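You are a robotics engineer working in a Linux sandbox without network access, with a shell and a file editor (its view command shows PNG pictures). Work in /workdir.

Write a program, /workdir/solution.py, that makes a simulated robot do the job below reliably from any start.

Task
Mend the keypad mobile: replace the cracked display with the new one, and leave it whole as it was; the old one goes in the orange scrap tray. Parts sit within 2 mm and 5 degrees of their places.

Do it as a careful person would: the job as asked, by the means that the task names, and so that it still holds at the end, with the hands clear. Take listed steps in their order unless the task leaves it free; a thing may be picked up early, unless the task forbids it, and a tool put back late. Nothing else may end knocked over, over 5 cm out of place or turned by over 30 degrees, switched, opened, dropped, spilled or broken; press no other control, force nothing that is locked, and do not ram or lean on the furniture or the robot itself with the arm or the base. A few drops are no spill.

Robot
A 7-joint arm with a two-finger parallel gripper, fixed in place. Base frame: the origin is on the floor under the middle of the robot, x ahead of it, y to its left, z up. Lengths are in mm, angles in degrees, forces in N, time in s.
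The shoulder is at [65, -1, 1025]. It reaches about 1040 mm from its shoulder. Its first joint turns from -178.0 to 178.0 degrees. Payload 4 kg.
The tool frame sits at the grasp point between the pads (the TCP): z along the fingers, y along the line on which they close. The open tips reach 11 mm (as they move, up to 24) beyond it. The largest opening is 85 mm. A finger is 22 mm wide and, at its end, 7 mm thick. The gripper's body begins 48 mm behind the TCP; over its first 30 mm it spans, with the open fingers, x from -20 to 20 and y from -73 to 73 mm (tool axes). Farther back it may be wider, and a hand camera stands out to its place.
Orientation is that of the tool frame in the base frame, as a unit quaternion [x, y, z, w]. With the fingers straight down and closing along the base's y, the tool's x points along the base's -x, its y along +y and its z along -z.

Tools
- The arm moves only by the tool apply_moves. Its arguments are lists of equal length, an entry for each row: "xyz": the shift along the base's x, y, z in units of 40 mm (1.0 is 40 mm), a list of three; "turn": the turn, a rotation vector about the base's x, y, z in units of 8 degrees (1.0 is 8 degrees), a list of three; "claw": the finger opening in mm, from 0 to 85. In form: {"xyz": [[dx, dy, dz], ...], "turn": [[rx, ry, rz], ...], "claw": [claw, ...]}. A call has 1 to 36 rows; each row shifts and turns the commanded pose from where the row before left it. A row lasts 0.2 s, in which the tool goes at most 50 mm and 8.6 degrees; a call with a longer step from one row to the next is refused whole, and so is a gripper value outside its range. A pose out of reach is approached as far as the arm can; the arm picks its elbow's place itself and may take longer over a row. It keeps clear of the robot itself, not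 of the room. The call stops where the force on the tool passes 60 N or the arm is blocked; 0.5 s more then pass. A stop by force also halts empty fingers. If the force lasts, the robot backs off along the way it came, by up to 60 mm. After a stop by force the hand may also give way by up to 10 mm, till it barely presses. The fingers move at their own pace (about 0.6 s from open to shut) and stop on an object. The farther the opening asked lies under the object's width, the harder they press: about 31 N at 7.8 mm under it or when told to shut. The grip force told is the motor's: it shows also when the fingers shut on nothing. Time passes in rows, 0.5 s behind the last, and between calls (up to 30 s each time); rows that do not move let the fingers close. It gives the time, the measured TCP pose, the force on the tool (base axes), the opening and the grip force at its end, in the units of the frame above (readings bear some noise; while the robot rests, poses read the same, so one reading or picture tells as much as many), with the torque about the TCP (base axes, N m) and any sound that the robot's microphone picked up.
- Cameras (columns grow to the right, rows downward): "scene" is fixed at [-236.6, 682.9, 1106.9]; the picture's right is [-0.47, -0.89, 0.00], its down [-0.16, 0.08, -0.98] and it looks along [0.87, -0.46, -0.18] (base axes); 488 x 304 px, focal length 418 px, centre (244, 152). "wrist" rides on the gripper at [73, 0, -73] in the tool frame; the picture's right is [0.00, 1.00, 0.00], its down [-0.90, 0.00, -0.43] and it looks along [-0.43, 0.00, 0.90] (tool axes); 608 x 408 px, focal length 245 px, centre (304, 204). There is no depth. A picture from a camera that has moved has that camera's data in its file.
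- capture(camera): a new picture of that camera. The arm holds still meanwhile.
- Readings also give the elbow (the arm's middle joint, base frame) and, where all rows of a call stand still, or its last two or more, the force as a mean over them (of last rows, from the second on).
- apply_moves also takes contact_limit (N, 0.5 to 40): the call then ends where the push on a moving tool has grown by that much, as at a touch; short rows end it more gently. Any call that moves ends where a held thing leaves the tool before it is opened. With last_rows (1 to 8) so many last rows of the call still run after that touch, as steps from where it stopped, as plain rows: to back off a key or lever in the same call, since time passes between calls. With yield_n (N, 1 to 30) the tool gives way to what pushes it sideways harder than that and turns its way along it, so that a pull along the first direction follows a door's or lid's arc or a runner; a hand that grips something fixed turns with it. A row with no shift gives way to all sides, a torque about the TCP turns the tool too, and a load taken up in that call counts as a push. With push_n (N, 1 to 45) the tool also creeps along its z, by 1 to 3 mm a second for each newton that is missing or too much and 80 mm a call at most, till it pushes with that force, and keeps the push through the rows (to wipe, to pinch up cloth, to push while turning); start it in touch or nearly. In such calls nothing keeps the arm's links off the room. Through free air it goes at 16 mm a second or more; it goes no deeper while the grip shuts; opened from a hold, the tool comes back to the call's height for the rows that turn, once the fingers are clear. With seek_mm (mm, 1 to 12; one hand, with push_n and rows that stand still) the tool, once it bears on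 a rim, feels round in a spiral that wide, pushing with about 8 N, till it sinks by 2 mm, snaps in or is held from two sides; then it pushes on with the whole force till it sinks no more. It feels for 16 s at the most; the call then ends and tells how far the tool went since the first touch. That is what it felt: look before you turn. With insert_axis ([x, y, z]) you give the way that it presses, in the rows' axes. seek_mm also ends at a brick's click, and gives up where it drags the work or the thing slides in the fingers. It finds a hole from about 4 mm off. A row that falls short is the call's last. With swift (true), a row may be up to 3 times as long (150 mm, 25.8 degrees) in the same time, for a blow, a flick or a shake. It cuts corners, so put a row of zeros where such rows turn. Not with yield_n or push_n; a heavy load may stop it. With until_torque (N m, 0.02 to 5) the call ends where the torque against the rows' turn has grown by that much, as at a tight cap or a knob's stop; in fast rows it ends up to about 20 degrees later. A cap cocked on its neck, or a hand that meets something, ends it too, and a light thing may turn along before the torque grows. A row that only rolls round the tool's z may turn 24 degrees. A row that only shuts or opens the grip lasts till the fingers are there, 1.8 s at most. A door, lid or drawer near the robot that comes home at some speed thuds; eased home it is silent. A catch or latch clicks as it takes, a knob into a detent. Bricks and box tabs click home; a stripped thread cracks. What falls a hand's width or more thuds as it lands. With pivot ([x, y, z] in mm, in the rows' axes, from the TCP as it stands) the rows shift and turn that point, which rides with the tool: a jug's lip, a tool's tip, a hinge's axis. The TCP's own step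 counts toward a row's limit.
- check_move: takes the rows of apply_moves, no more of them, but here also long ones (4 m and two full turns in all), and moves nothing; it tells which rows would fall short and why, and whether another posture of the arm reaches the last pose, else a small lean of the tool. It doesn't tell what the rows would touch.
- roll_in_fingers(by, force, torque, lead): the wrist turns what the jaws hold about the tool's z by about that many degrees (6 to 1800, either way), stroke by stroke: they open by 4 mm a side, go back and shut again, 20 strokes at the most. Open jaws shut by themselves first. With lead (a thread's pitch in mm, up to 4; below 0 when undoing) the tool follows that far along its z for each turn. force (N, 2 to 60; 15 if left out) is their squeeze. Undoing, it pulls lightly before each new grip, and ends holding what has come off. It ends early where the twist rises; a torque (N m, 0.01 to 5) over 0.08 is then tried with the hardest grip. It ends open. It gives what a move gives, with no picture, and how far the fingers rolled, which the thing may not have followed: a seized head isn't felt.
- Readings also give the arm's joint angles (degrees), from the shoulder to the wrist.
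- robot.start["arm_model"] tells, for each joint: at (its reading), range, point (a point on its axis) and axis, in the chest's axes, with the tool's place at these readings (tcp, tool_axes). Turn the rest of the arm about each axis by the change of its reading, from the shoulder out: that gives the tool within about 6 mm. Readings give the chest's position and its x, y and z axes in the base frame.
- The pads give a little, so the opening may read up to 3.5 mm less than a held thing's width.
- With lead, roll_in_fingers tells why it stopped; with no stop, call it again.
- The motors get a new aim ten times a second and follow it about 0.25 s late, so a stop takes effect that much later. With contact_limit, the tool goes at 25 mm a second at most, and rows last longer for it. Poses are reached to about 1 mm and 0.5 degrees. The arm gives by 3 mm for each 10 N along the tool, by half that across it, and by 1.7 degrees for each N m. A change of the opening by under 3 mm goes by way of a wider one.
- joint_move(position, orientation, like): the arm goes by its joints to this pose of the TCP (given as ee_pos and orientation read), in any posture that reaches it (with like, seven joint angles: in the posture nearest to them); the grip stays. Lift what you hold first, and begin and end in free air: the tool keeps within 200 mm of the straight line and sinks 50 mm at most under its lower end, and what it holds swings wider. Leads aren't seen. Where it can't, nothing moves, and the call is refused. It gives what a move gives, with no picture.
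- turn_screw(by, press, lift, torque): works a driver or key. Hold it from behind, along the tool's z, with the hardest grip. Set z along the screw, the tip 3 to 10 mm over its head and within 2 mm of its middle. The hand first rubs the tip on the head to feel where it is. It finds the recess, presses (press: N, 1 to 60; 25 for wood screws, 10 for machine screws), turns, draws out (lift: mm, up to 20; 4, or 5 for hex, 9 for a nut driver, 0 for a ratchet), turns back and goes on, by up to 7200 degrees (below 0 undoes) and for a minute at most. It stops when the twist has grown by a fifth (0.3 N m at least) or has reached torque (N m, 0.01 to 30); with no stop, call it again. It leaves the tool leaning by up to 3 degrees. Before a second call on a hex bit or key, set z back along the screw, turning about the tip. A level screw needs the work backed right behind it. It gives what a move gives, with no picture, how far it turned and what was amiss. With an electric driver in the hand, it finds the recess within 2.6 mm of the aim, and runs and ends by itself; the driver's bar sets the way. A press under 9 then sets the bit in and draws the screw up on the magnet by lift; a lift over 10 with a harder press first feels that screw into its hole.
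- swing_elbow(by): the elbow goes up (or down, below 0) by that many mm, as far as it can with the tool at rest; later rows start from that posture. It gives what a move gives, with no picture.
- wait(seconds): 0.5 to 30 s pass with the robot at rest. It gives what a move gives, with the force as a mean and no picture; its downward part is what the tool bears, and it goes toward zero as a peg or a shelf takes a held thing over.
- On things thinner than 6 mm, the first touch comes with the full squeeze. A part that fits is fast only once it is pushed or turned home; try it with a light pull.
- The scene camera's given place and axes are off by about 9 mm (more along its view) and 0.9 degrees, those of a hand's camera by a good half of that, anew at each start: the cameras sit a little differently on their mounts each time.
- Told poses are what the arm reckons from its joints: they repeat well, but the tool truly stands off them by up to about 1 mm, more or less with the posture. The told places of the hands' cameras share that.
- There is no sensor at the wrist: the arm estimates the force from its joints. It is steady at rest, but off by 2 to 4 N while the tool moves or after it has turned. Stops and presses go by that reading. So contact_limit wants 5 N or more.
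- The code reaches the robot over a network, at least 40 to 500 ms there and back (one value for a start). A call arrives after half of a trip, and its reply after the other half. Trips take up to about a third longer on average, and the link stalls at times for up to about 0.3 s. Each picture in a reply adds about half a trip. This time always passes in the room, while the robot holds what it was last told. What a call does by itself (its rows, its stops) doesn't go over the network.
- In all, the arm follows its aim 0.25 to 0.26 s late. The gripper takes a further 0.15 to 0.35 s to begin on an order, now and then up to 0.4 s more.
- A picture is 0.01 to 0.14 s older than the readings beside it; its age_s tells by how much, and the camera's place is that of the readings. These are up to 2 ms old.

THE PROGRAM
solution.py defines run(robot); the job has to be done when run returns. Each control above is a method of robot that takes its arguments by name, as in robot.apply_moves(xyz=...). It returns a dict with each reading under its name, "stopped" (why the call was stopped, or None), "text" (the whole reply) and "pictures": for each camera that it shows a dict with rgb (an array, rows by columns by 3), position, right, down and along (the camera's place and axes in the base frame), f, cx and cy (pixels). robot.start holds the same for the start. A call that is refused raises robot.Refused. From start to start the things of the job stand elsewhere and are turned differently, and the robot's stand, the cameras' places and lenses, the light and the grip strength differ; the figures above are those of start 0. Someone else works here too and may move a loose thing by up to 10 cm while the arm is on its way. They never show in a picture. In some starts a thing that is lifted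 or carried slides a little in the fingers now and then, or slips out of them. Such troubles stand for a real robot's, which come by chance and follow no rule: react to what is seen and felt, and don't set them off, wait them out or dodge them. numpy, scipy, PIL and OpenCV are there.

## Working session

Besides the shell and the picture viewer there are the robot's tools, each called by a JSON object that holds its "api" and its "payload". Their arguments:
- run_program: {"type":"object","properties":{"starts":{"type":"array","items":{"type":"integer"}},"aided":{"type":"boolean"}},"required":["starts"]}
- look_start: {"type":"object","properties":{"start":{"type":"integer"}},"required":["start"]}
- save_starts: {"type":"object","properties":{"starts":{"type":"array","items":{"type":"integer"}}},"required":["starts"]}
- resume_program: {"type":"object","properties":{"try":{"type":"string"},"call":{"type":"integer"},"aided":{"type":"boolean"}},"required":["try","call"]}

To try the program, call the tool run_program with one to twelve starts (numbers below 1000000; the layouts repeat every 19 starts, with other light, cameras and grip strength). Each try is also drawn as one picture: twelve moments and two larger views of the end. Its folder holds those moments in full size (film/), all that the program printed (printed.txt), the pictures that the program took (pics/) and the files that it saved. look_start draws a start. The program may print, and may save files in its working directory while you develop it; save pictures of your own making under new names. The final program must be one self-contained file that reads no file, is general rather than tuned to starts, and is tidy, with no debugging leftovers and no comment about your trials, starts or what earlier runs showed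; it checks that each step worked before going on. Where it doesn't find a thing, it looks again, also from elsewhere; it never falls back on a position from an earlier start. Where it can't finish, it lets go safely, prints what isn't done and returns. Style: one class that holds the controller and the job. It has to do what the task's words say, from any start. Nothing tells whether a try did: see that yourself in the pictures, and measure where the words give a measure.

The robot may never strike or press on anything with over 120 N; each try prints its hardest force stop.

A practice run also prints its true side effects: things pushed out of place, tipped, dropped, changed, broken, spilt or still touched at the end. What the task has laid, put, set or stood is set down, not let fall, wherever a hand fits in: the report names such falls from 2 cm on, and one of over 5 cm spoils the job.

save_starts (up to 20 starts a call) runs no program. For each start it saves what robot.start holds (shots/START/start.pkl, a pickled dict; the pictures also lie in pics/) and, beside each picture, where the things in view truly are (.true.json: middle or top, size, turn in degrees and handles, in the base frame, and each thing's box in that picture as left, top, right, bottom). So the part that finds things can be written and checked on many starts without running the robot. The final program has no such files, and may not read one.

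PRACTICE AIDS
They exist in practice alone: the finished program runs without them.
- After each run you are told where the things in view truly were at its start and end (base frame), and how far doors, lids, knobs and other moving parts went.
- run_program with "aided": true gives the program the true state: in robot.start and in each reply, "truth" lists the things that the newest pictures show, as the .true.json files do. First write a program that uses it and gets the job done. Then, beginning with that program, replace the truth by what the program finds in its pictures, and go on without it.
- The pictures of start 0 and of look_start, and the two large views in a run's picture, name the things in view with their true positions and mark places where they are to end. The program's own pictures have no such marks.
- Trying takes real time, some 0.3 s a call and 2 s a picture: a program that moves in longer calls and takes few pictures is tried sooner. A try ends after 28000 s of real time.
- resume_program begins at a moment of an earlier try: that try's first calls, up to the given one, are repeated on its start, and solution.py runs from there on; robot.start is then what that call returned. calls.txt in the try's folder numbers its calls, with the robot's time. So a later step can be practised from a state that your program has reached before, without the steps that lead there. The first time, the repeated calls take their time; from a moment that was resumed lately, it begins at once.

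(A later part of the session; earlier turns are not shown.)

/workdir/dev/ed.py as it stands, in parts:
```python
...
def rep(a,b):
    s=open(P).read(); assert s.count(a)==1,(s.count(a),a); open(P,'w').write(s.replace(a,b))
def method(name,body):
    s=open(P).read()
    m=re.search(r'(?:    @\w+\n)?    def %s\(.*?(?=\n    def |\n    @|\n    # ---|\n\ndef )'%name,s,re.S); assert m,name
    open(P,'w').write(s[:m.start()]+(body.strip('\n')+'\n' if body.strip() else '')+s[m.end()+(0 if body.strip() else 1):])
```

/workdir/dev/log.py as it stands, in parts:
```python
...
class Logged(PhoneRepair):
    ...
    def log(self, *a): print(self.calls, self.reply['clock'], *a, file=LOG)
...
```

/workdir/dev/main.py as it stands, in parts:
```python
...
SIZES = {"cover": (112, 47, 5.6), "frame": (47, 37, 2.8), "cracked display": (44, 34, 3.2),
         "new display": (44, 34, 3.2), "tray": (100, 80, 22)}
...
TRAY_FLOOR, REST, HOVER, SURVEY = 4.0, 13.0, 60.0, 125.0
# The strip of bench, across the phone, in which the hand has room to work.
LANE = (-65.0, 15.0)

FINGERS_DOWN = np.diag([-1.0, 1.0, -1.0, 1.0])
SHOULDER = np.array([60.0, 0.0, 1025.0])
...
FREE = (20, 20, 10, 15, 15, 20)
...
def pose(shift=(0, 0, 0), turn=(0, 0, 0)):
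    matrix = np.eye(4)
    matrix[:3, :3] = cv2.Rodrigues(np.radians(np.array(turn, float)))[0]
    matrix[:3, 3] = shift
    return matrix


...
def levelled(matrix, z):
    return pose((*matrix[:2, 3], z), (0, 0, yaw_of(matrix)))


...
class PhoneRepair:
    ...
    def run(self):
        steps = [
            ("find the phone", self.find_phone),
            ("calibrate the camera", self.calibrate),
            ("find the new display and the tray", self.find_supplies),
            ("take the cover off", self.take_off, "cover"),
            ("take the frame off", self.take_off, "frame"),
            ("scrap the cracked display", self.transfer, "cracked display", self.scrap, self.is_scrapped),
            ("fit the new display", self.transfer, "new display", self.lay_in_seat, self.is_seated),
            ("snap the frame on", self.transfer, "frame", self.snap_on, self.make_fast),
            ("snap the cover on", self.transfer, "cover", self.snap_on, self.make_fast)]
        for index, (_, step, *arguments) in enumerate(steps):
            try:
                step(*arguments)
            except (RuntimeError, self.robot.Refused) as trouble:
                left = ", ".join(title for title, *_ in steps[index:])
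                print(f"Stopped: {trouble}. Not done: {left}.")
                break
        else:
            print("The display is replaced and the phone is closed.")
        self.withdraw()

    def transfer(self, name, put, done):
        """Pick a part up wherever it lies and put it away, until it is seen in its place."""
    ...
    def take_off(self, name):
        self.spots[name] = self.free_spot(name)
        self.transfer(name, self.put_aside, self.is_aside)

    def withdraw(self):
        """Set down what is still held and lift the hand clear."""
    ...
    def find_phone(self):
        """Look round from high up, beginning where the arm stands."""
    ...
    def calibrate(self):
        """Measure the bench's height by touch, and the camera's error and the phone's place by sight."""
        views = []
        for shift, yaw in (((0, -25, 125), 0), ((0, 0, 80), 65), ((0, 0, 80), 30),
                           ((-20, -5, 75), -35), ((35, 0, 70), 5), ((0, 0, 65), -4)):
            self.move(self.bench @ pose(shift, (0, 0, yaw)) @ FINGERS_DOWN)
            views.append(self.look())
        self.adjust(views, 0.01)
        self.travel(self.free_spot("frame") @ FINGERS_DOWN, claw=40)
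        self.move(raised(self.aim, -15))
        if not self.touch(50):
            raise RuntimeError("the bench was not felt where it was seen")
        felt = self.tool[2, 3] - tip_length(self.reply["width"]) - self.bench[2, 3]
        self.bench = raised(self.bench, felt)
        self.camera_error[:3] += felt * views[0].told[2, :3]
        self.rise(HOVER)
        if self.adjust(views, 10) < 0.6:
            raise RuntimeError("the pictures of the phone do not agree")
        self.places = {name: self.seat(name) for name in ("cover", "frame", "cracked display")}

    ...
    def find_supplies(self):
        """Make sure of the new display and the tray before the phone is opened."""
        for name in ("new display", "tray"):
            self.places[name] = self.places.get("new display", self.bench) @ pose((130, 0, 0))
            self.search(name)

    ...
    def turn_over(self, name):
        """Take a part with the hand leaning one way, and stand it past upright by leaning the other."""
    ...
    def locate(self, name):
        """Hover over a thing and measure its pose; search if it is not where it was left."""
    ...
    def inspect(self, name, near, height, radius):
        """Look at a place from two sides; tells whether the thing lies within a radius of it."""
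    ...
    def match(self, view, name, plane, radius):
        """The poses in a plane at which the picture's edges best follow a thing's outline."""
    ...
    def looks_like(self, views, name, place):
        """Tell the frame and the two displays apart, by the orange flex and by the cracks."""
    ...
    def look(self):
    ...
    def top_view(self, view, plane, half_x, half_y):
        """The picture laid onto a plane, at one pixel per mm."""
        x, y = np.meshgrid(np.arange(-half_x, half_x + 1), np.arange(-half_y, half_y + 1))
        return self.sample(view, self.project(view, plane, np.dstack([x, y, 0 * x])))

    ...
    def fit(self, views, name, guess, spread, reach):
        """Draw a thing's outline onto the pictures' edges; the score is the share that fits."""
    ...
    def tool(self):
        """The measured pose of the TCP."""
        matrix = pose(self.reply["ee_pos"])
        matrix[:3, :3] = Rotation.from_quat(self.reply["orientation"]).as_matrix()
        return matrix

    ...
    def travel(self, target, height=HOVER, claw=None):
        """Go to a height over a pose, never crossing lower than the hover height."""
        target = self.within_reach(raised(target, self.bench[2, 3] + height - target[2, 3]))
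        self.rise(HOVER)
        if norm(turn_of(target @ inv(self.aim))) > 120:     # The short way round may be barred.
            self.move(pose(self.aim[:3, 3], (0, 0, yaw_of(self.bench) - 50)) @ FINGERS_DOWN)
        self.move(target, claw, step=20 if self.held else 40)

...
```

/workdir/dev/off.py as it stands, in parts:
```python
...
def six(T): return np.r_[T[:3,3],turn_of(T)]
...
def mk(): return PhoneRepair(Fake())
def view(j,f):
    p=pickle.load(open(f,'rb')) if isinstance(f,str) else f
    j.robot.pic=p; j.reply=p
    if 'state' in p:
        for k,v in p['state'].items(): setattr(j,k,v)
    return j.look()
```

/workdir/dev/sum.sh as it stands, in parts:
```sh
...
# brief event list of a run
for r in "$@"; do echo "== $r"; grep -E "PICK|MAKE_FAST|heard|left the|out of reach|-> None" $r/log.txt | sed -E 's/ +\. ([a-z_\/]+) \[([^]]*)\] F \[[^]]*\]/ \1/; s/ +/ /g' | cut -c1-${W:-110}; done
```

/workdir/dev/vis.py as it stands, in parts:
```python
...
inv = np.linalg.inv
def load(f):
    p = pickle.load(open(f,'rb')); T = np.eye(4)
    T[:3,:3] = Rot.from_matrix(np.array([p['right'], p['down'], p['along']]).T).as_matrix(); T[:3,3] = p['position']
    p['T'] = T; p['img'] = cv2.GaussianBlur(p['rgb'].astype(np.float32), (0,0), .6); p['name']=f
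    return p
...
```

```bash
cd /workdir && cat dev/log.py dev/x1.py dev/ed.py dev/off.py dev/sum.py dev/seg.sh dev/mont.py; ls runs | tail -20
```

```text
# ---- development logging
import pickle, sys, inspect
np.set_printoptions(precision=1, suppress=True, linewidth=220, floatmode='fixed')
LOG = open('log.txt', 'w', buffering=1)
TN = {'red front cover': 'cover', 'steel screen frame': 'frame', 'cracked display': 'cracked', 'new display': 'new', 'orange scrap tray': 'tray', 'display rest': 'rest', 'black keypad': 'keypad', 'keypad phone': 'phone', 'keypad phone leaflet': 'leaflet'}
def six(T): return np.r_[T[:3, 3], turn_of(T)]
class Logged(PhoneRepair):
    calls = 0; known = {}
    def log(self, *a): print(self.calls, self.reply['clock'], *a, file=LOG)
    def rel(self, T): return None if T is None else six(T if self.bench is None else inv(self.bench) @ T)
    def send(self, shifts, *a, **k):
        ok = super().send(shifts, *a, **k); self.calls += 1; o = self.reply
        who = '/'.join(f.function for f in inspect.stack(0)[1:5][::-1] if f.function not in ('move', '<lambda>', 'w', 'run', 'transfer'))
        extra = [l[:110] for l in o['text'].split('\n') if l.startswith(('heard', 'out of', 'stopped'))]
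        F = np.array(o['wrist_force']) if self.bench is None else self.bench[:3, :3].T @ o['wrist_force']
        self.log('   .', who, self.rel(self.tool @ FINGERS_DOWN), 'F', F, 'w', o['width'], o['finger_force'], *extra)
        return ok
    scores = []
    def fit(self, *a):
        r = super().fit(*a); self.scores = self.scores + [r.score]
        if a[3] is FREE and r.score >= max(self.scores): self.free = self.rel(r.pose)
        return r
    def change_posture(self, *a):
        super().change_posture(*a); self.calls += 1; self.log('posture', self.reply['joint angles'])
    def look(self):
        real = self.robot; me = self
        class Tap:
            def capture(s, camera):
                o = real.capture(camera=camera); me.calls += 1
                p = dict(o['pictures']['wrist'], ee_pos=me.reply['ee_pos'], orientation=me.reply['orientation'], width=me.reply['width'], truth=o.get('truth'))
                p['state'] = {k: v for k, v in vars(me).items() if k not in ('robot', 'reply')}
                pickle.dump(p, open(f'p_{me.calls:03d}_{inspect.stack(0)[3].function}.pkl', 'wb'))
                for t in o.get('truth') or []:
                    if t['name'] in TN:
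                        key = (t['centre'], t['yaw'], t['tilt'])
                        if me.bench is not None and me.places and me.known.get(t['name']) != key:
                            me.known[t['name']] = key
                            me.log('      TRUE', TN[t['name']], me.rel(pose(t['centre']))[:3], 'yaw', t['yaw'] + 45, 'tilt', t['tilt'], t['foot_top_z'])
                return o
        self.robot = Tap()
        try: return super().look()
        finally: self.robot = real
def wrap(name):
    f = getattr(PhoneRepair, name, None)
    if f is None: return
    def w(self, *a, **k):
        r = f(self, *a, **k)
        show = self.rel(r) if isinstance(r, np.ndarray) and r.shape == (4, 4) else r
        more = ['in hand', six(inv(FINGERS_DOWN) @ self.in_hand)] if name == 'check_hold' else ['err', np.round(self.camera_error * [1,1,1,1,1,1,100], 2), six(self.bench)] if name == 'adjust' else []
        if name in ('detect', 'check_hold'): more += ['score', np.round(sorted(self.scores)[::-1][:1], 2).tolist(), len(self.scores)]
        if name == 'detect': more += ['free', self.free]
        self.scores = []
        self.log(name.upper(), *[x for x in a if isinstance(x, str)], '->', show, *more)
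        return r
    setattr(Logged, name, w)
for n in 'adjust free_spot detect detect_tray pick check_hold make_fast is_aside is_scrapped drag lay_out turn_over'.split(): wrap(n)
Job = Logged
def run(robot):
    Job(robot).run()

class Job(Logged):
    def run(self):
        self.find_phone(); self.calibrate(); self.find_supplies()
        for name in ('new display', 'frame'):
            if name == 'frame':
                self.take_off('cover')
            self.locate(name)
            self.turn_over(name)
            self.locate(name)
            self.turn_over(name)
            self.log(self.reply['joint angles'])
            self.inspect(name, self.spots[name], HOVER, 30)
        self.withdraw()
import re
P='/workdir/dev/main.py'
def rep(a,b):
    s=open(P).read(); assert s.count(a)==1,(s.count(a),a); open(P,'w').write(s.replace(a,b))
def method(name,body):
    s=open(P).read()
    m=re.search(r'(?:    @\w+\n)?    def %s\(.*?(?=\n    def |\n    @|\n    # ---|\n\ndef )'%name,s,re.S); assert m,name
    open(P,'w').write(s[:m.start()]+(body.strip('\n')+'\n' if body.strip() else '')+s[m.end()+(0 if body.strip() else 1):])
import sys,pickle,glob,time
sys.path.insert(0,'/workdir/dev')
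from main import *
from vis import centre
np.set_printoptions(precision=2, suppress=True, linewidth=200)
def six(T): return np.r_[T[:3,3],turn_of(T)]
class Fake:
    start={'ee_pos':[0,0,0],'orientation':[0,1,0,0]}
    def capture(s,camera): return {'pictures':{'wrist':s.pic}}
def mk(): return PhoneRepair(Fake())
def view(j,f):
    p=pickle.load(open(f,'rb')) if isinstance(f,str) else f
    j.robot.pic=p; j.reply=p
    if 'state' in p:
        for k,v in p['state'].items(): setattr(j,k,v)
    return j.look()
import sys,re
for r in sys.argv[1:]:
    o=[]
    for l in open(r+'/log.txt'):
        n=l.split()[0]
        if m:=re.search(r'PICK (\w+).* -> (\w)',l): o.append(f"{n}:{m[1][:3]}{'+' if m[2]=='T' else '-MISS'}")
        elif 'left the' in l: o.append(n+':SLIP@'+l.split()[3].split('/',1)[-1])
        elif 'out of reach' in l: o.append(n+':REACH')
        elif m:=re.search(r'(DETECT\S*) ?(\w*).* -> None',l): o.append(n+':LOST')
        elif m:=re.search(r'(DRAG|TURN_OVER|REGRIP)',l): o.append(n+':'+m[1])
        elif re.search(r'\. make_fast \[',l): o.append(n+':PRESS')
        if m:=re.search(r'heard: ([a-z, ]*)',l): o.append(m[1].strip()+('~' if 'wiggle' in l else ''))
    print(r.split('/')[-1],' '.join(o))
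#!/bin/bash
# seg.sh run from to [grep -v pattern]
awk -v a=$2 -v b=$3 '$1>=a && $1<=b' $1/log.txt | grep -vE "${4:-XXXX}" | sed -E 's/^([0-9]+) [0-9.]+ +\.? ?/\1 /; s/ +/ /g; s/\[ /[/g' | cut -c1-${W:-150}
import sys,pickle,cv2,numpy as np
# mont.py out cols scale [crop x0,y0,x1,y1 or -] files
out,cols,sc,crop=sys.argv[1],int(sys.argv[2]),float(sys.argv[3]),sys.argv[4]
I=[]
for f in sys.argv[5:]:
    im=pickle.load(open(f,'rb'))['rgb'][:,:,::-1] if f.endswith('pkl') else cv2.imread(f)
    if crop!='-':
        x0,y0,x1,y1=map(int,crop.split(',')); im=im[y0:y1,x0:x1]
    im=cv2.resize(np.ascontiguousarray(im),None,fx=sc,fy=sc,interpolation=cv2.INTER_CUBIC if sc>1 else cv2.INTER_AREA)
    cv2.putText(im,'/'.join(f.split('/')[-2:])[-40:],(3,12),0,0.4,(0,255,255),1)
    I.append(im)
h=max(i.shape[0] for i in I);w=max(i.shape[1] for i in I)
I=[np.pad(i,((0,h-i.shape[0]),(0,w-i.shape[1]),(0,0))) for i in I]
while len(I)%cols: I.append(I[0]*0)
cv2.imwrite(out,np.vstack([np.hstack(I[i:i+cols]) for i in range(0,len(I),cols)]))
012_start10
012_start2
012_start5
012_start6
012_start7
012_start8
012_start9
013_start11
013_start12
013_start13
013_start14
013_start15
013_start16
013_start19
013_start2
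013_start20
013_start8
014_start2
014_start6
014_start9
```

```bash
cd /workdir && for s in 6 2 9; do echo == $s; grep -E "TRUE|TURN_OVER|PICK|DETECT|FREE_SPOT|out of|stopped" runs/014_start$s/log.txt | sed -E 's/ +/ /g' | cut -c1-170 | tail -32; done; ls runs/014_start6
```

```text
== 6
35 41.8 DETECT_TRAY -> [297.9 -5.0 22.0 0.0 0.0 0.0]
39 44.8 DETECT new display -> [153.5 -47.0 16.2 -0.0 -0.0 4.0] score [0.9] 3 free [153.4 -47.0 16.4 -0.1 -1.0 4.0]
41 47.5 FREE_SPOT new display -> [-125.0 -15.0 0.0 0.0 0.0 0.0]
50 59.2 PICK new display -> True
54 67.2 . lay_out/set_down/touch [-125.4 -14.2 23.6 0.0 0.0 -45.3] F [ 0.2 -1.3 0.7] w 34.1 12.8 stopped in row 5: the force on the tool changed by as much as was asked; 
57 71.0 TURN_OVER new display -> None
60 72.8 TRUE new [-125.6 -14.6 2.1] yaw -45.0 tilt 0 [800.0, 803.0]
60 72.8 TRUE frame [25.7 -0.3 27.1] yaw 0.0 tilt 0 [825.0, 828.0]
62 74.1 DETECT new display -> [-125.3 -14.2 3.2 -0.0 -0.0 -45.4] score [0.86] 3 free [-125.4 -14.1 3.6 -0.7 -0.9 -45.4]
64 79.1 . pick/descend [-104.6 -34.3 29.2 24.5 58.5 -40.7] F [-2.5 -0.6 2.7] w 41.2 0.1 stopped in row 7: the force on the tool changed by as much as was asked; the comma
65 79.9 PICK new display -> False
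65 79.9 TURN_OVER new display -> None
70 84.6 DETECT new display -> [-125.3 -13.9 3.2 -0.0 -0.0 -45.4] score [0.92] 75 free [-125.5 -13.9 3.9 -0.5 -0.6 -45.5]
72 87.7 FREE_SPOT cover -> [-240.0 -15.0 0.0 0.0 0.0 0.0]
76 92.3 DETECT cover -> [ 0.3 -0.1 29.6 0.0 0.0 0.0] score [0.93] 3 free [ 0.3 -0.1 29.5 0.4 0.0 0.0]
88 106.4 PICK cover -> True
92 114.3 . put_aside/set_down/touch [-239.8 -14.2 22.3 0.2 0.2 0.1] F [-1.4 -1.6 -0.1] w 47.2 13.5 stopped in row 6: the force on the tool changed by as much as was asked
98 120.4 TRUE cover [-240.8 -14.1 3.1] yaw 0.0 tilt 0 [800.0, 806.0]
100 121.3 DETECT cover -> [-240.5 -14.6 5.6 -0.0 -0.0 0.2] score [0.87] 3 free [-240.5 -14.6 5.7 -0.2 0.0 0.2]
104 126.6 DETECT frame -> [26.2 -0.2 27.8 0.0 -0.0 -0.1] score [0.77] 3 free [26.1 -0.1 28.4 0.1 -0.8 0.0]
106 128.7 FREE_SPOT frame -> [-233.0 49.0 0.0 0.0 0.0 0.0]
119 144.9 PICK frame -> True
123 152.9 . lay_out/set_down/touch [-233.2 47.8 23.2 0.0 0.0 -44.8] F [-2.3 0.2 2.0] w 36.8 21.6 stopped in row 6: the force on the tool changed by as much as was asked; 
126 156.5 TURN_OVER frame -> None
129 158.3 TRUE frame [-233.8 48.2 1.1] yaw -45.0 tilt 0 [800.0, 803.0]
129 158.3 TRUE leaflet [ 17.8 153.1 133.1] yaw 0.0 tilt 0 [800.0, 1065.0]
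131 159.4 DETECT frame -> [-233.4 48.5 2.8 -0.0 -0.0 -44.6] score [0.88] 3 free [-233.5 48.6 3.1 -0.4 -1.0 -44.6]
144 175.1 PICK frame -> True
149 184.0 TURN_OVER frame -> None
151 185.8 TRUE frame [-236.7 49.6 1.1] yaw 179.0 tilt 180 [800.0, 803.0]
151 185.8 TRUE leaflet [ 29.8 152.4 133.1] yaw 1.0 tilt 0 [800.0, 1066.0]
153 186.9 DETECT frame -> [-233.6 50.0 2.6 -0.2 7.5 -0.9] score [0.71] 2 free [-233.6 50.0 2.6 -0.2 7.5 -0.9]
== 2
30 44.1 TRUE tray [300.5 -5.0 10.9] yaw 0.0 tilt 0 [800.0, 822.0]
30 44.1 TRUE leaflet [-33.1 153.8 132.9] yaw 0.0 tilt 0 [800.0, 1065.0]
32 45.7 DETECT new display -> [182.1 -11.7 18.3 0.4 0.4 4.9] score [0.89] 74 free [182.1 -11.7 18.3 0.4 0.4 4.9]
36 51.5 DETECT_TRAY -> [299.7 -5.0 22.0 0.0 0.0 -0.0]
40 55.6 DETECT new display -> [183.3 -11.7 16.2 0.0 -0.0 4.7] score [0.77] 3 free [183.2 -11.7 15.9 0.8 -1.0 4.7]
42 58.8 FREE_SPOT new display -> [-125.0 -15.0 0.0 0.0 0.0 -0.0]
51 72.6 PICK new display -> True
55 82.0 . lay_out/set_down/touch [-124.6 -14.9 23.6 0.2 -0.2 -44.9] F [ 0.4 -1.0 -0.6] w 34.1 14.4 stopped in row 6: the force on the tool changed by as much as was asked
58 86.3 TURN_OVER new display -> None
61 88.5 TRUE new [-124.5 -15.1 1.9] yaw -45.0 tilt 0 [800.0, 803.0]
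61 88.5 TRUE frame [26.1 -0.4 26.9] yaw 0.0 tilt 0 [825.0, 828.0]
63 90.2 DETECT new display -> [-124.8 -14.6 3.2 -0.0 -0.0 -44.8] score [0.79] 3 free [-124.8 -14.5 4.0 -0.7 -2.0 -44.8]
66 96.8 PICK new display -> False
66 96.8 TURN_OVER new display -> None
71 102.8 DETECT new display -> [-124.7 -14.3 3.2 -0.0 -0.0 -45.0] score [0.81] 75 free [-124.8 -14.2 3.3 0.1 -1.6 -45.0]
73 105.6 FREE_SPOT cover -> [-240.0 -40.0 0.0 0.0 0.0 -0.0]
77 109.7 DETECT cover -> [-0.3 0.0 29.6 0.0 -0.0 0.1] score [0.85] 3 free [-0.3 0.0 29.7 0.4 -0.1 0.1]
88 124.5 PICK cover -> True
92 133.0 . put_aside/set_down/touch [-239.6 -40.4 23.3 -0.3 0.0 -0.1] F [ 0.7 -0.4 1.6] w 47.3 15.2 stopped in row 6: the force on the tool changed by as much as was aske
98 139.9 TRUE cover [-239.1 -40.4 2.9] yaw 0.0 tilt 0 [800.0, 806.0]
100 141.5 DETECT cover -> [-239.3 -40.2 5.6 -0.0 -0.0 -0.4] score [0.91] 3 free [-239.3 -40.2 6.1 0.1 0.2 -0.4]
104 146.3 DETECT frame -> [25.7 0.0 27.8 0.0 0.0 0.1] score [0.74] 3 free [25.7 -0.0 28.7 0.2 -0.4 0.1]
106 149.0 FREE_SPOT frame -> [-125.0 -66.0 0.0 0.0 0.0 -0.0]
116 165.1 PICK frame -> True
120 173.1 . lay_out/set_down/touch [-124.8 -66.1 23.1 0.1 0.0 -45.0] F [ 0.1 -1.0 -0.6] w 36.7 15.7 stopped in row 6: the force on the tool changed by as much as was aske
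123 177.7 TURN_OVER frame -> None
126 180.1 TRUE frame [-124.6 -66.0 0.9] yaw -45.0 tilt 0 [800.0, 803.0]
128 181.8 DETECT frame -> [-124.7 -66.1 2.8 -0.0 -0.0 -44.7] score [0.95] 3 free [-125.0 -65.9 4.0 -0.5 -1.3 -44.8]
137 196.3 PICK frame -> True
143 208.9 TURN_OVER frame -> None
145 211.1 TRUE frame [-129.5 -65.3 0.9] yaw 180.0 tilt 180 [800.0, 803.0]
147 212.7 DETECT frame -> [-126.4 -65.5 2.9 0.2 5.1 0.4] score [0.72] 2 free [-126.4 -65.5 2.9 0.2 5.1 0.4]
== 9
28 33.0 DETECT new display -> [159.4 -38.5 15.0 -1.6 -3.4 10.8] score [0.83] 74 free [159.4 -38.5 15.0 -1.6 -3.4 10.8]
32 36.9 DETECT_TRAY -> [298.8 -6.0 22.0 0.0 0.0 0.0]
36 39.5 DETECT new display -> [158.4 -38.8 16.2 0.0 -0.0 11.2] score [0.74] 3 free [158.3 -38.8 17.2 -0.4 -0.9 11.1]
38 42.3 FREE_SPOT new display -> [-125.0 -15.0 0.0 0.0 0.0 0.0]
47 53.8 PICK new display -> True
51 61.8 . lay_out/set_down/touch [-125.9 -14.5 23.7 0.1 0.2 -45.2] F [-0.5 -0.1 1.6] w 33.9 13.1 stopped in row 6: the force on the tool changed by as much as was asked; 
54 65.4 TURN_OVER new display -> None
57 67.6 TRUE new [-124.7 -15.0 1.8] yaw -45.0 tilt 0 [800.0, 803.0]
57 67.6 TRUE frame [26.6 0.2 26.8] yaw 0.0 tilt 0 [825.0, 828.0]
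59 68.6 DETECT new display -> [-125.9 -14.9 3.2 0.0 -0.0 -45.4] score [0.78] 3 free [-126.0 -14.9 4.2 0.3 -1.4 -45.3]
63 76.0 PICK new display -> False
63 76.0 TURN_OVER new display -> None
68 81.9 DETECT new display -> [-125.6 -14.8 3.2 0.0 -0.0 -45.4] score [0.74] 75 free [-125.6 -15.0 4.3 0.2 1.1 -45.2]
70 84.0 FREE_SPOT cover -> [-240.0 -15.0 0.0 0.0 0.0 0.0]
74 88.4 DETECT cover -> [ 0.0 0.0 29.6 0.0 -0.0 0.1] score [0.8] 3 free [-0.0 0.0 29.9 0.1 -0.0 0.1]
84 99.7 PICK cover -> True
88 107.2 . put_aside/set_down/touch [-239.8 -15.2 23.2 0.2 0.2 0.1] F [ 0.2 0.8 -0.2] w 46.8 11.3 stopped in row 6: the force on the tool changed by as much as was asked;
94 112.8 TRUE cover [-239.3 -14.7 2.8] yaw 0.0 tilt 0 [800.0, 806.0]
96 113.7 DETECT cover -> [-239.8 -15.3 5.6 0.0 -0.0 0.0] score [0.86] 3 free [-239.8 -15.4 5.9 0.5 0.1 0.0]
100 117.2 DETECT frame -> [26.2 0.4 27.8 -0.0 -0.0 -0.1] score [0.56] 75 free [26.2 0.3 28.0 -0.2 -0.8 -0.2]
102 119.9 FREE_SPOT frame -> [-252.0 48.0 0.0 0.0 0.0 0.0]
115 134.7 PICK frame -> True
119 143.5 . lay_out/set_down/touch [-252.7 48.4 23.7 -0.4 -0.0 -45.3] F [-0.3 -0.4 2.2] w 36.7 16.5 stopped in row 6: the force on the tool changed by as much as was aske
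122 147.3 TURN_OVER frame -> None
125 149.7 TRUE frame [-251.9 47.5 0.8] yaw -45.0 tilt 0 [800.0, 803.0]
127 151.5 DETECT frame -> [-252.6 47.4 2.8 -0.0 -0.0 -45.3] score [0.84] 3 free [-252.9 47.6 3.9 0.4 -0.7 -45.4]
138 166.5 PICK frame -> True
139 171.1 . turn_over [-258.0 45.0 66.9 2.9 -35.0 -4.1] F [ 0.7 -0.9 -1.0] w 36.7 15.9 out of reach, approached as far as the arm can: row 14 (row 14: the arm is stretche
144 177.6 TURN_OVER frame -> None
146 179.6 TRUE frame [-257.5 51.8 0.8] yaw 182.0 tilt 180 [800.0, 803.0]
146 179.6 TRUE leaflet [ 27.0 164.3 132.8] yaw 0.0 tilt 0 [800.0, 1065.0]
148 181.4 DETECT frame -> [-258.0 52.1 3.2 0.9 7.6 -177.4] score [0.73] 74 free [-258.0 52.1 3.2 0.9 7.6 -177.4]
calls.txt
film
film.png
log.txt
p_003_find_phone.pkl
p_006_find_phone.pkl
p_008_find_phone.pkl
p_010_calibrate.pkl
p_012_calibrate.pkl
p_014_calibrate.pkl
p_016_calibrate.pkl
p_018_calibrate.pkl
p_020_calibrate.pkl
p_022_free_spot.pkl
p_029_inspect.pkl
p_031_inspect.pkl
p_033_inspect.pkl
p_035_inspect.pkl
p_037_inspect.pkl
p_039_inspect.pkl
p_041_free_spot.pkl
p_060_inspect.pkl
p_062_inspect.pkl
p_068_inspect.pkl
p_070_inspect.pkl
p_072_free_spot.pkl
p_074_inspect.pkl
p_076_inspect.pkl
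p_098_inspect.pkl
p_100_inspect.pkl
p_102_inspect.pkl
p_104_inspect.pkl
p_106_free_spot.pkl
p_129_inspect.pkl
p_131_inspect.pkl
p_151_inspect.pkl
p_153_inspect.pkl
pics
printed.txt
solution.py
```

```bash
cd /workdir && cat dev/t4.py; ls runs/013_start13/*.pkl | tail -20; python3 dev/mont.py /tmp/m.png 2 1 - runs/013_start13/p_119* runs/013_start13/p_121* runs/014_start2/p_145* runs/014_start2/p_147*; nproc
```

```text
from off import *
j=mk()
TN={'red front cover': 'cover', 'steel screen frame': 'frame', 'cracked display': 'cracked display', 'new display': 'new display'}
res={}
for r in sorted(glob.glob('../runs/%s*'%sys.argv[1])):
    fs=sorted(glob.glob(r+'/p_*inspect.pkl'))
    for a,b in zip(fs[::2],fs[1::2]):
        p=pickle.load(open(b,'rb')); vs=[view(j,a),view(j,p)]
        if j.tool[2,3]>900 or j.held: continue
        ts=[t for t in p['truth'] if t['name'] in TN and norm(np.array(t['centre'][:2])-j.tool[:2,3])<5]
        if not ts: continue
        t=max(ts,key=lambda t:t['foot_top_z'][1]); n=TN[t['name']]
        if t['tilt']>0: continue
        foot=t['foot_top_z'][0]-800
        top=SEATS[n][1] if foot in(24,25) else foot+SIZES[n][2]
        T=pose((*t['centre'][:2],j.bench[2,3]+top),(0,0,t['yaw']))
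        f=j.fit(vs,n,T,FREE,4)
        res.setdefault((n,foot),[]).append(np.r_[six(inv(T)@f.pose),f.score,j.looks_like(vs,n,f.pose)])
for k,v in sorted(res.items()):
    v=np.array(v); print(k,len(v),'\n   mean',v.mean(0),'sd',v.std(0)[:6],'minscore',v[:,6].min().round(2))
runs/013_start13/p_100_inspect.pkl
runs/013_start13/p_109_check_hold.pkl
runs/013_start13/p_111_inspect.pkl
runs/013_start13/p_113_inspect.pkl
runs/013_start13/p_115_inspect.pkl
runs/013_start13/p_117_inspect.pkl
runs/013_start13/p_119_inspect.pkl
runs/013_start13/p_121_inspect.pkl
runs/013_start13/p_123_inspect.pkl
runs/013_start13/p_125_inspect.pkl
runs/013_start13/p_127_inspect.pkl
runs/013_start13/p_129_inspect.pkl
runs/013_start13/p_131_inspect.pkl
runs/013_start13/p_133_inspect.pkl
runs/013_start13/p_135_inspect.pkl
runs/013_start13/p_137_inspect.pkl
runs/013_start13/p_139_inspect.pkl
runs/013_start13/p_141_inspect.pkl
runs/013_start13/p_143_inspect.pkl
runs/013_start13/p_145_inspect.pkl
2
```

View /tmp/m.png

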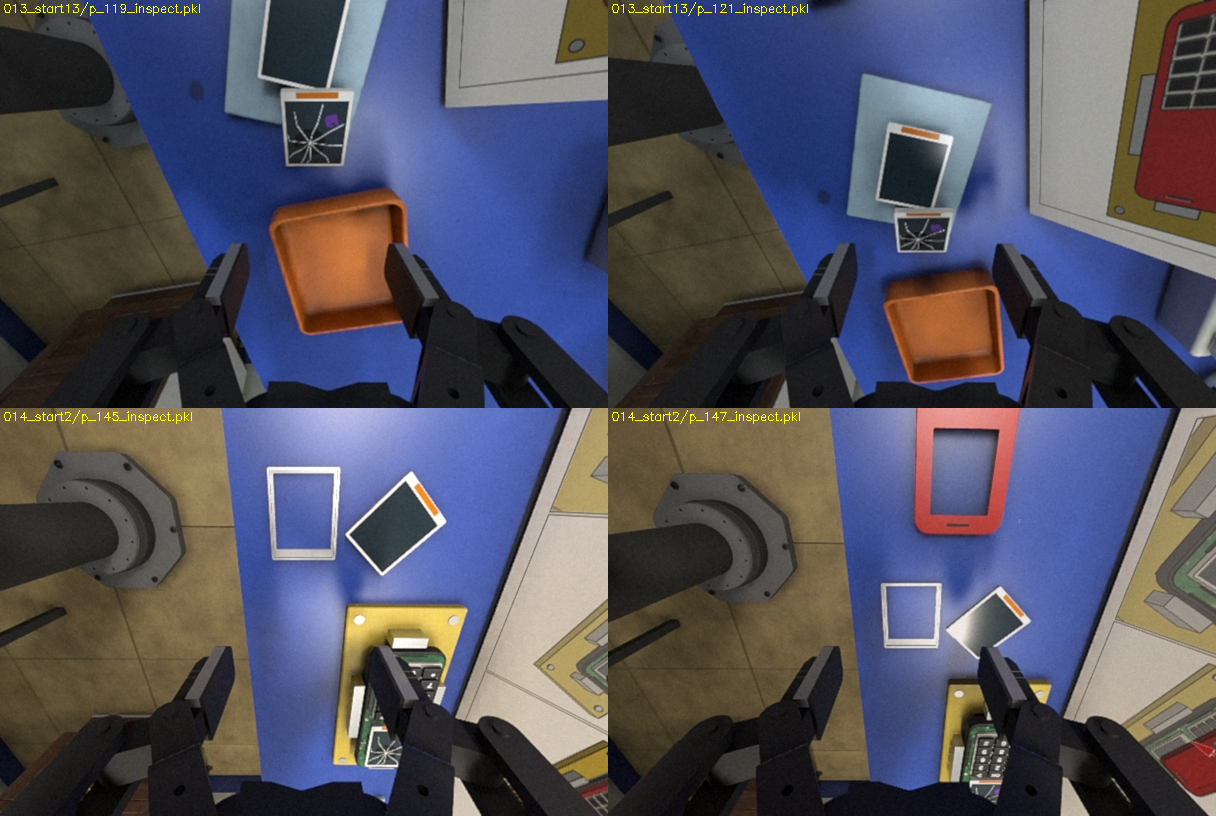

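```bash
cd /workdir/dev && cat > t5.py <<'E'
from off import *
j=mk()
r='../runs/013_start13/'
for a,b in ((111,113),(115,117),(119,121),(123,125)):
    p=pickle.load(open(r+f'p_{b}_inspect.pkl','rb')); vs=[view(j,r+f'p_{a}_inspect.pkl'),view(j,p)]
    t=[t for t in p['truth'] if t['name']=='cracked display']
    print(a,six(inv(j.bench)@j.tool@FINGERS_DOWN),t)
    near=levelled(j.tool@FINGERS_DOWN,810)
    name='cracked display'
    for h in (3,8,16,22):
        t0=time.time()
        gs=j.match(vs[0],name,pose((*near[:2,3],800+h)),125)
        t1=time.time()
        out=[]
        for k,g in enumerate(gs):
            f1=j.fit(vs[:1],name,g,(20,20,10,30,30,20),8)
            f2=j.fit(vs,name,f1.pose,FREE,6)
            out.append((f2.score,f1.score,k,six(inv(j.bench)@f2.pose),j.looks_like(vs,name,f2.pose)))
        print(' h',h,round(t1-t0,2),round(time.time()-t1,2))
        for o in sorted(out,key=lambda o:-o[0])[:3]: print('    ',np.round(o[:2],2),*o[2:])
E
python3 t5.py
```

```text
111 [294.33  -5.91  59.1    0.     0.     0.28] [{'name': 'cracked display', 'centre': [576.0, 311.0, 810.0], 'size': [44.0, 34.0, 3.0], 'yaw': -56.0, 'tilt': 23, 'foot_top_z': [800.0, 821.0]}]
 h 3 0.15 0.22
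     [0.68 0.6 ] 4 [207.32  -8.17  10.41   3.9   24.12 -11.45] True
     [0.62 0.55] 9 [206.35  -7.97  12.86  31.09  -2.86 165.9 ] False
     [0.61 0.66] 5 [204.09  -7.51  13.44   1.56  18.26 -11.33] False
 h 8 0.14 0.19
     [0.65 0.66] 3 [207.03  -8.1   12.77  35.09  -2.97 165.15] False
     [0.61 0.58] 8 [206.28  -7.94  13.01  31.17  -2.33 165.93] False
     [0.61 0.49] 7 [204.15  -7.54  13.48   1.26  17.39 -11.15] False
 h 16 0.15 0.19
     [0.51 0.65] 9 [161.99  -5.58  17.03  -0.34  -2.12 -23.78] False
     [0.48 0.72] 0 [161.84  -5.86  16.81   9.22   1.33 -23.67] False
     [0.39 0.51] 2 [212.07  -9.24   8.82  -1.03  -0.84 -11.04] True
 h 22 0.14 0.19
     [0.54 0.87] 0 [161.97  -5.62  17.97  -1.6    0.46 -23.66] False
     [0.54 0.77] 5 [161.98  -5.62  17.97  -1.47   0.52 -23.66] False
     [0.43 0.66] 1 [164.98  -7.29  16.85   2.32 -13.95 155.64] False
115 [219.45  -3.88  58.7   -0.08  -0.41   0.24] [{'name': 'cracked display', 'centre': [576.0, 311.0, 810.0], 'size': [44.0, 34.0, 3.0], 'yaw': -56.0, 'tilt': 23, 'foot_top_z': [800.0, 821.0]}]
 h 3 0.14 0.19
     [0.59 0.6 ] 1 [210.11  -8.32  10.01  42.09  -6.01 163.85] False
     [0.47 0.37] 4 [208.04  -7.28   5.73   1.65  15.45 -11.38] True
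     [0.47 0.57] 9 [207.91  -7.57   4.07   3.38  12.18 -10.72] True
 h 8 0.14 0.2
     [0.51 0.47] 5 [207.99  -7.41   7.53  -3.9   16.84 -12.93] True
     [0.47 0.53] 8 [207.69  -7.73   1.32   2.76   6.51 -10.66] True
     [0.42 0.51] 1 [209.68  -7.62   3.22  41.25  -5.93 163.42] False
 h 16 0.14 0.19
     [0.74 0.67] 0 [207.57  -7.92  12.15   3.4   25.27 -11.22] True
     [0.61 0.48] 1 [207.24  -7.73  14.45  34.48   4.96 166.44] False
     [0.49 0.31] 7 [208.    -7.49   7.52  -2.48  16.81 -12.46] True
 h 22 0.14 0.19
     [0.87 0.61] 1 [207.99  -8.02  12.57   2.25  22.48 -11.28] True
     [0.87 0.97] 2 [207.98  -8.02  12.57   2.28  22.46 -11.28] True
     [0.65 0.68] 0 [207.52  -7.88  13.49  30.94   0.21 166.2 ] False
119 [202.12  -7.29  59.7    0.19  -0.17 -11.76] [{'name': 'cracked display', 'centre': [576.0, 311.0, 810.0], 'size': [44.0, 34.0, 3.0], 'yaw': -56.0, 'tilt': 23, 'foot_top_z': [800.0, 821.0]}]
 h 3 0.13 0.19
     [0.84 0.57] 4 [207.87  -8.26  12.74   2.25  22.83 -11.32] True
     [0.75 0.86] 0 [207.47  -8.16  12.43   2.95  25.33 -11.17] True
     [0.63 0.47] 10 [163.41  -5.77  15.71  -3.08   1.13 -23.93] False
 h 8 0.13 0.19
     [0.84 0.5 ] 11 [207.87  -8.25  12.73   2.2   22.85 -11.31] True
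     [0.74 0.86] 0 [207.47  -8.16  12.42   2.97  25.33 -11.17] True
     [0.7  0.23] 10 [163.54  -5.86  15.63   3.09  -3.31 -23.54] False
 h 16 0.13 0.19
     [0.85 0.32] 2 [207.87  -8.26  12.75   2.44  22.78 -11.32] True
     [0.63 0.59] 1 [207.5   -8.19  13.27  31.3   -3.17 165.76] False
     [0.63 0.61] 0 [205.28  -7.73  13.92   1.72  19.07 -11.49] False
 h 22 0.14 0.18
     [0.63 0.61] 1 [207.5   -8.19  13.26  31.3   -3.15 165.75] False
     [0.44 0.45] 0 [209.1   -8.64  19.62 -13.86   4.8  -14.7 ] True
     [0.39 0.48] 7 [204.31  -8.29  10.97   8.9   -0.75  -9.18] False
123 [203.13 -19.95 124.5    0.     0.     0.24] [{'name': 'cracked display', 'centre': [576.0, 311.0, 810.0], 'size': [44.0, 34.0, 3.0], 'yaw': -56.0, 'tilt': 23, 'foot_top_z': [800.0, 821.0]}]
 h 3 0.13 0.19
     [0.84 0.49] 0 [163.35  -5.68  16.57   0.15  -0.7  -23.86] False
     [0.78 0.6 ] 2 [207.71  -8.07  11.51   3.84  25.78 -11.19] True
     [0.77 0.72] 9 [207.72  -8.08  11.45   3.53  25.84 -11.21] True
 h 8 0.13 0.19
     [0.84 0.51] 10 [163.35  -5.69  16.59   0.19  -0.43 -23.81] False
     [0.84 0.5 ] 0 [163.34  -5.7   16.67   0.42  -1.03 -23.87] False
     [0.77 0.83] 11 [207.7   -8.09  11.52   3.49  25.89 -11.23] True
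 h 16 0.14 0.2
     [0.85 0.58] 0 [163.34  -5.7   16.63   0.57  -0.76 -23.84] False
     [0.84 0.9 ] 9 [163.35  -5.72  16.7    0.72  -0.61 -23.85] False
     [0.76 0.73] 2 [207.72  -8.09  11.39   3.41  25.82 -11.24] True
 h 22 0.15 0.2
     [0.85 0.5 ] 11 [163.35  -5.7   16.64   0.45  -0.46 -23.84] False
     [0.84 0.9 ] 10 [163.34  -5.72  16.7    0.82  -0.68 -23.84] False
     [0.82 0.69] 0 [163.38  -5.61  16.62  -2.25  -0.18 -23.72] False
```

```bash
cd /workdir/dev && cp main.py main_v4.py && python3 - <<'E'
from ed import *
rep('LANE = (-65.0, 15.0)','LANE = (-72.0, 15.0)')
rep('''("take the cover off", self.take_off, "cover"),''','''("take the cover off", self.take_off, "cover", COVER_SPOT),''')
rep('''("take the frame off", self.take_off, "frame"),''','''("take the frame off", self.take_off, "frame", FRAME_SPOT),''')
rep('''LANE = (-72.0, 15.0)
''','''LANE = (-72.0, 15.0)
# Where parts are laid down if the bench is bare there: along and across the phone.
COVER_SPOT, FRAME_SPOT, SPARE_SPOT = (-240, -15), (-125, -15), (-150, -65)
''')
method('take_off','''
    def take_off(self, name, spot):
        self.spots[name] = self.free_spot(name, spot)
        self.transfer(name, self.put_aside, self.is_aside)
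''')
rep('self.free_spot("frame") @','self.free_spot("frame", FRAME_SPOT) @')
rep('''        self.spots[name] = self.free_spot(name)
        angle''','''        self.spots[name] = self.free_spot(name, SPARE_SPOT)
        angle''')
method('free_spot','''
    def free_spot(self, name, wanted):
        """The bare piece of bench beyond the keypad that is nearest to the wanted one."""
        area = self.bench @ pose((-185, -15, 0))
        self.travel(area @ pose((-10, -25, 0)) @ FINGERS_DOWN, 170, claw=85)
        image = cv2.GaussianBlur(self.top_view(self.look(), area, 190, 120), (0, 0), 1.0)
        steps = norm(np.concatenate(np.gradient(image, axis=(0, 1)), axis=2), axis=2)
        taken = (steps > 0.05 * norm(image, axis=2) + 1) | (image[..., 2] <= 0.98 * image[..., 0])
        length, width, _ = SIZES[name]
        crowded = cv2.blur(taken.astype(np.float32), (length + 30, width + 36))
        x, y = np.meshgrid(np.arange(-190, 191) - 185, np.arange(-120, 121) - 15)
        spots = np.dstack([x, y]) @ self.bench[:2, :2].T + self.bench[:2, 3]
        stretch = np.maximum(norm(spots - SHOULDER[:2], axis=2) - 700, 0)
        cost = (20000 * crowded + 20 * stretch + 200 * abs(y - np.clip(y, *LANE))
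                + 3 * abs(x - wanted[0]) + 2 * abs(y - wanted[1]))
        return self.bench @ pose((x.flat[cost.argmin()], y.flat[cost.argmin()], 0))
''')
E
cat > x1.py <<'E'

class Job(Logged):
    def run(self):
        self.find_phone(); self.calibrate(); self.find_supplies()
        for name in ('new display', 'cover'):
            self.locate(name)
            self.turn_over(name)
            self.locate(name)
            self.turn_over(name)
            self.log(self.reply['joint angles'])
            self.inspect(name, self.spots[name], HOVER, 30)
            self.inspect(name, self.spots[name], SURVEY, 30)
        self.withdraw()
E
cd .. && cat dev/main.py dev/log.py dev/x1.py > solution.py
```

```text
(no output)
```

{"api": "run_program", "payload": {"starts": [6,2,9], "aided": true}}

```text
start 6: the program ran to its end; ended at 173 s after 142 calls; force stops 0; side effects: none; picture: runs/015_start6/film.png
truly, at the start (base frame, mm): new display middle [510.0, 180.0, 815.0], turned -41.0 degrees; keypad phone middle [435.0, 322.0, 821.0], turned -45.0 degrees; black keypad middle [416.0, 341.0, 827.0], turned -45.0 degrees; red front cover middle [435.0, 322.0, 827.0], turned -45.0 degrees; cracked display middle [453.0, 303.0, 826.0], turned -45.0 degrees; scrap top [643.0, 106.0, 804.0], turned -45.0 degrees; display rest middle [510.0, 180.0, 806.0], turned -41.0 degrees; orange scrap tray middle [643.0, 106.0, 811.0], turned -45.0 degrees
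truly, at the end (base frame, mm): new display middle [288.0, 384.0, 802.0], turned 128.0 degrees; keypad phone middle [435.0, 322.0, 821.0], turned -45.0 degrees; black keypad middle [416.0, 341.0, 827.0], turned -45.0 degrees; steel screen frame middle [453.0, 303.0, 827.0], turned -45.0 degrees; red front cover middle [219.0, 450.0, 803.0], turned -91.0 degrees; cracked display middle [453.0, 303.0, 826.0], turned -45.0 degrees; scrap top [643.0, 106.0, 804.0], turned -45.0 degrees; keypad phone leaflet middle [555.0, 417.0, 933.0], turned -45.0 degrees; scrap screen middle [262.0, 784.0, 820.0], turned -136.0 degrees; scrap phone middle [262.0, 784.0, 812.0], turned -138.0 degrees; display rest middle [510.0, 180.0, 806.0], turned -41.0 degrees

start 2: the program ran to its end; ended at 216 s after 141 calls; force stops 0; side effects: none; picture: runs/015_start2/film.png
truly, at the start (base frame, mm): new display middle [663.0, 361.0, 815.0], turned -40.0 degrees; keypad phone middle [541.0, 499.0, 821.0], turned -45.0 degrees; black keypad middle [522.0, 518.0, 827.0], turned -45.0 degrees; red front cover middle [541.0, 499.0, 827.0], turned -45.0 degrees; cracked display middle [559.0, 480.0, 826.0], turned -45.0 degrees; scrap top [750.0, 283.0, 804.0], turned -45.0 degrees
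truly, at the end (base frame, mm): new display middle [393.0, 557.0, 802.0], turned 139.0 degrees; keypad phone middle [541.0, 499.0, 821.0], turned -45.0 degrees; black keypad middle [522.0, 518.0, 827.0], turned -45.0 degrees; steel screen frame middle [559.0, 480.0, 827.0], turned -45.0 degrees; red front cover middle [403.0, 591.0, 805.0], turned -51.0 degrees; scrap top [750.0, 283.0, 804.0], turned -45.0 degrees; keypad phone leaflet middle [626.0, 631.0, 933.0], turned -45.0 degrees; display rest middle [663.0, 361.0, 806.0], turned -40.0 degrees
truly, parts that move: glass cleaner trigger turns from 0 (shut) to 20 (open) degrees: -0 at the start, -0 to -0 on the way, -0 at the end

start 9: the program ran to its end; ended at 148 s after 122 calls; force stops 0; side effects: none; picture: runs/015_start9/film.png
truly, at the start (base frame, mm): new display middle [449.0, 253.0, 815.0], turned -34.0 degrees; keypad phone middle [364.0, 392.0, 821.0], turned -45.0 degrees; black keypad middle [345.0, 412.0, 827.0], turned -45.0 degrees; red front cover middle [364.0, 392.0, 827.0], turned -45.0 degrees; cracked display middle [383.0, 374.0, 826.0], turned -45.0 degrees; scrap top [573.0, 177.0, 804.0], turned -45.0 degrees; keypad phone leaflet middle [476.0, 505.0, 933.0], turned -45.0 degrees
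truly, at the end (base frame, mm): new display middle [215.0, 453.0, 802.0], turned -90.0 degrees; keypad phone middle [364.0, 392.0, 821.0], turned -45.0 degrees; black keypad middle [345.0, 412.0, 827.0], turned -45.0 degrees; steel screen frame middle [383.0, 374.0, 827.0], turned -45.0 degrees; red front cover middle [239.0, 524.0, 803.0], turned 134.0 degrees; cracked display middle [383.0, 374.0, 826.0], turned -45.0 degrees; scrap top [573.0, 177.0, 804.0], turned -45.0 degrees; keypad phone leaflet middle [476.0, 505.0, 933.0], turned -45.0 degrees; display rest middle [449.0, 253.0, 806.0], turned -34.0 degrees; scrap screen middle [192.0, 855.0, 820.0], turned -136.0 degrees; scrap phone middle [194.0, 852.0, 804.0], turned -134.0 degrees; scrap phone middle [192.0, 855.0, 812.0], turned -138.0 degrees; screen warmer middle [643.0, 629.0, 839.0], turned 135.0 degrees
```

```bash
cd /workdir && for s in 6 2 9; do echo == $s; awk '$1>40' runs/015_start$s/log.txt | grep -E "TRUE|TURN_OVER|PICK|DETECT|FREE_SPOT|out of|stopped" | grep -v set_down/touch | sed -E 's/ +/ /g; s/free.*//' | cut -c1-200 | tail -32; done; ls runs/015_start*/*inspect.pkl | xargs -n1 basename | tr '\n' ' ' | sed 's/_inspect.pkl//g'
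```

```text
== 6
41 48.6 FREE_SPOT new display -> [-150.0 -65.0 0.0 0.0 0.0 -0.0]
51 61.0 PICK new display -> True
58 72.9 TURN_OVER new display -> None
61 74.7 TRUE new [-150.0 -64.4 1.9] yaw -45.0 tilt 0 [800.0, 803.0]
61 74.7 TRUE frame [25.7 -0.4 26.9] yaw 0.0 tilt 0 [825.0, 828.0]
63 76.0 DETECT new display -> [-149.6 -64.3 3.2 -0.0 -0.0 -45.3] score [0.82] 3 
74 90.4 PICK new display -> True
79 101.1 TURN_OVER new display -> None
81 103.1 TRUE new [-147.2 -61.6 1.9] yaw 173.0 tilt 180 [800.0, 803.0]
83 104.2 DETECT new display -> None score [0.42] 74 
87 107.8 DETECT new display -> None score [0.46] 74 
91 111.5 DETECT cover -> [ 0.1 -0.1 29.6 0.0 -0.0 -0.0] score [0.93] 3 
93 114.3 FREE_SPOT cover -> [-153.0 1.0 0.0 0.0 0.0 -0.0]
103 128.0 PICK cover -> True
110 138.9 TURN_OVER cover -> None
113 140.9 TRUE new [-147.9 -60.8 1.9] yaw 173.0 tilt 180 [800.0, 803.0]
113 140.9 TRUE cover [-153.2 0.6 4.9] yaw -45.0 tilt 2 [800.0, 810.0]
115 141.9 DETECT cover -> [-152.8 1.2 7.4 -2.2 -0.4 -44.8] score [0.89] 2 
117 143.9 FREE_SPOT cover -> [-243.0 -63.0 0.0 0.0 0.0 -0.0]
126 155.6 PICK cover -> True
133 165.6 TURN_OVER cover -> None
136 168.2 TRUE cover [-243.3 -63.5 2.9] yaw -46.0 tilt 0 [800.0, 806.0]
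138 169.1 DETECT cover -> [-243.0 -63.0 5.6 0.0 -0.0 -45.6] score [0.93] 75 
142 172.7 DETECT cover -> [-243.1 -63.2 5.6 -0.0 -0.0 -45.6] score [0.95] 75 
== 2
41 62.8 FREE_SPOT new display -> [-150.0 -65.0 0.0 0.0 0.0 -0.0]
50 78.2 PICK new display -> True
57 92.2 TURN_OVER new display -> None
60 94.4 TRUE new [-149.2 -65.5 1.9] yaw -45.0 tilt 0 [800.0, 803.0]
60 94.4 TRUE frame [26.2 -0.3 26.9] yaw 0.0 tilt 0 [825.0, 828.0]
62 96.1 DETECT new display -> [-149.4 -64.8 3.2 -0.0 -0.0 -44.8] score [0.88] 3 
71 112.2 PICK new display -> True
72 116.3 . turn_over [-161.0 -65.8 66.4 1.0 -42.0 -1.6] F [-1.0 -0.7 1.5] w 34.1 15.7 out of reach, approached as far as the arm can: row 15 (row 15: joint 4 at its end (1 is at the shoulder); sho
77 123.8 TURN_OVER new display -> None
80 127.0 TRUE new [-145.6 -63.4 1.9] yaw 184.0 tilt 180 [800.0, 803.0]
82 128.7 DETECT new display -> None score [0.45] 74 
86 133.2 DETECT new display -> None score [0.49] 74 
90 138.8 DETECT cover -> [ 0.2 -0.4 29.6 0.0 -0.0 0.2] score [0.65] 3 
92 141.3 FREE_SPOT cover -> [-240.0 -60.0 0.0 0.0 0.0 -0.0]
105 159.9 PICK cover -> True
112 173.4 TURN_OVER cover -> None
115 175.9 TRUE cover [-240.4 -59.2 2.9] yaw -45.0 tilt 0 [800.0, 806.0]
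117 177.5 DETECT cover -> [-240.5 -59.4 5.6 -0.0 -0.0 -45.3] score [0.97] 3 
126 193.7 PICK cover -> True
127 197.7 . turn_over [-225.4 -68.5 118.2 5.1 -26.3 -8.5] F [-0.1 -1.2 2.1] w 46.9 13.7 out of reach, approached as far as the arm can: row 13 (row 13: joint 4 at its end (1 is at the shoulder); sho
133 206.4 TURN_OVER cover -> None
135 208.6 TRUE cover [-162.6 -32.3 4.9] yaw -6.0 tilt 4 [800.0, 809.0]
137 210.0 DETECT cover -> None score [0.19] 74 
141 215.1 DETECT cover -> None score [0.38] 74 
== 9
47 54.2 PICK new display -> True
54 66.0 TURN_OVER new display -> None
57 68.2 TRUE new [-149.3 -65.8 1.4] yaw -45.0 tilt 0 [800.0, 803.0]
59 69.2 DETECT new display -> [-149.8 -65.2 3.2 0.0 -0.0 -45.3] score [0.82] 3 
60 73.2 . pick/travel [-132.0 -80.3 60.2 21.1 51.4 -41.9] F [-0.4 0.8 0.9] w 41.3 0.0 out of reach, approached as far as the arm can: row 8 (row 8: joint 4 at its end (1 is at the shoulder); short
61 74.1 . pick/descend [-132.5 -79.6 54.8 21.1 52.4 -41.4] F [ 0.4 -0.6 -1.2] w 41.3 0.1 out of reach, approached as far as the arm can: row 2 (row 2: joint 4 at its end (1 is at the shoulder); short
62 74.9 PICK new display -> False
62 74.9 TURN_OVER new display -> None
65 80.1 TRUE frame [26.6 0.3 26.4] yaw 0.0 tilt 0 [825.0, 828.0]
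67 81.2 DETECT new display -> [-149.8 -64.9 3.2 0.0 -0.0 -45.2] score [0.78] 75 
71 84.5 DETECT new display -> [-150.0 -64.7 3.2 0.0 -0.0 -45.1] score [0.81] 75 
75 88.8 DETECT cover -> [ 0.1 0.1 29.6 0.0 -0.0 0.1] score [0.88] 3 
77 91.5 FREE_SPOT cover -> [-151.0 5.0 0.0 0.0 0.0 -0.0]
87 103.1 PICK cover -> True
94 113.2 TURN_OVER cover -> None
97 115.3 TRUE cover [-150.1 4.2 2.4] yaw -45.0 tilt 0 [800.0, 806.0]
99 116.9 DETECT cover -> [-150.7 4.9 5.6 -0.0 -0.0 -45.2] score [0.96] 3 
108 130.4 PICK cover -> True
114 141.6 TURN_OVER cover -> None
116 143.4 TRUE new [-147.9 -63.0 1.4] yaw -45.0 tilt 0 [800.0, 803.0]
116 143.4 TRUE cover [-181.2 4.1 2.4] yaw 179.0 tilt 180 [800.0, 806.0]
118 144.2 DETECT cover -> [-181.5 4.4 7.0 1.5 -0.0 178.6] score [0.53] 74 
122 148.0 DETECT cover -> [-181.6 4.7 5.6 -0.0 -0.0 178.9] score [0.81] 75 
p_029 p_031 p_033 p_035 p_037 p_039 p_060 p_062 p_080 p_082 p_084 p_086 p_088 p_090 p_115 p_117 p_135 p_137 p_139 p_141 p_029 p_031 p_033 p_035 p_037 p_039 p_061 p_063 p_081 p_083 p_085 p_087 p_089 p_091 p_113 p_115 p_136 p_138 p_140 p_142 p_026 p_028 p_030 p_032 p_034 p_036 p_057 p_059 p_065 p_067 p_069 p_071 p_073 p_075 p_097 p_099 p_116 p_118 p_120 p_122 
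```

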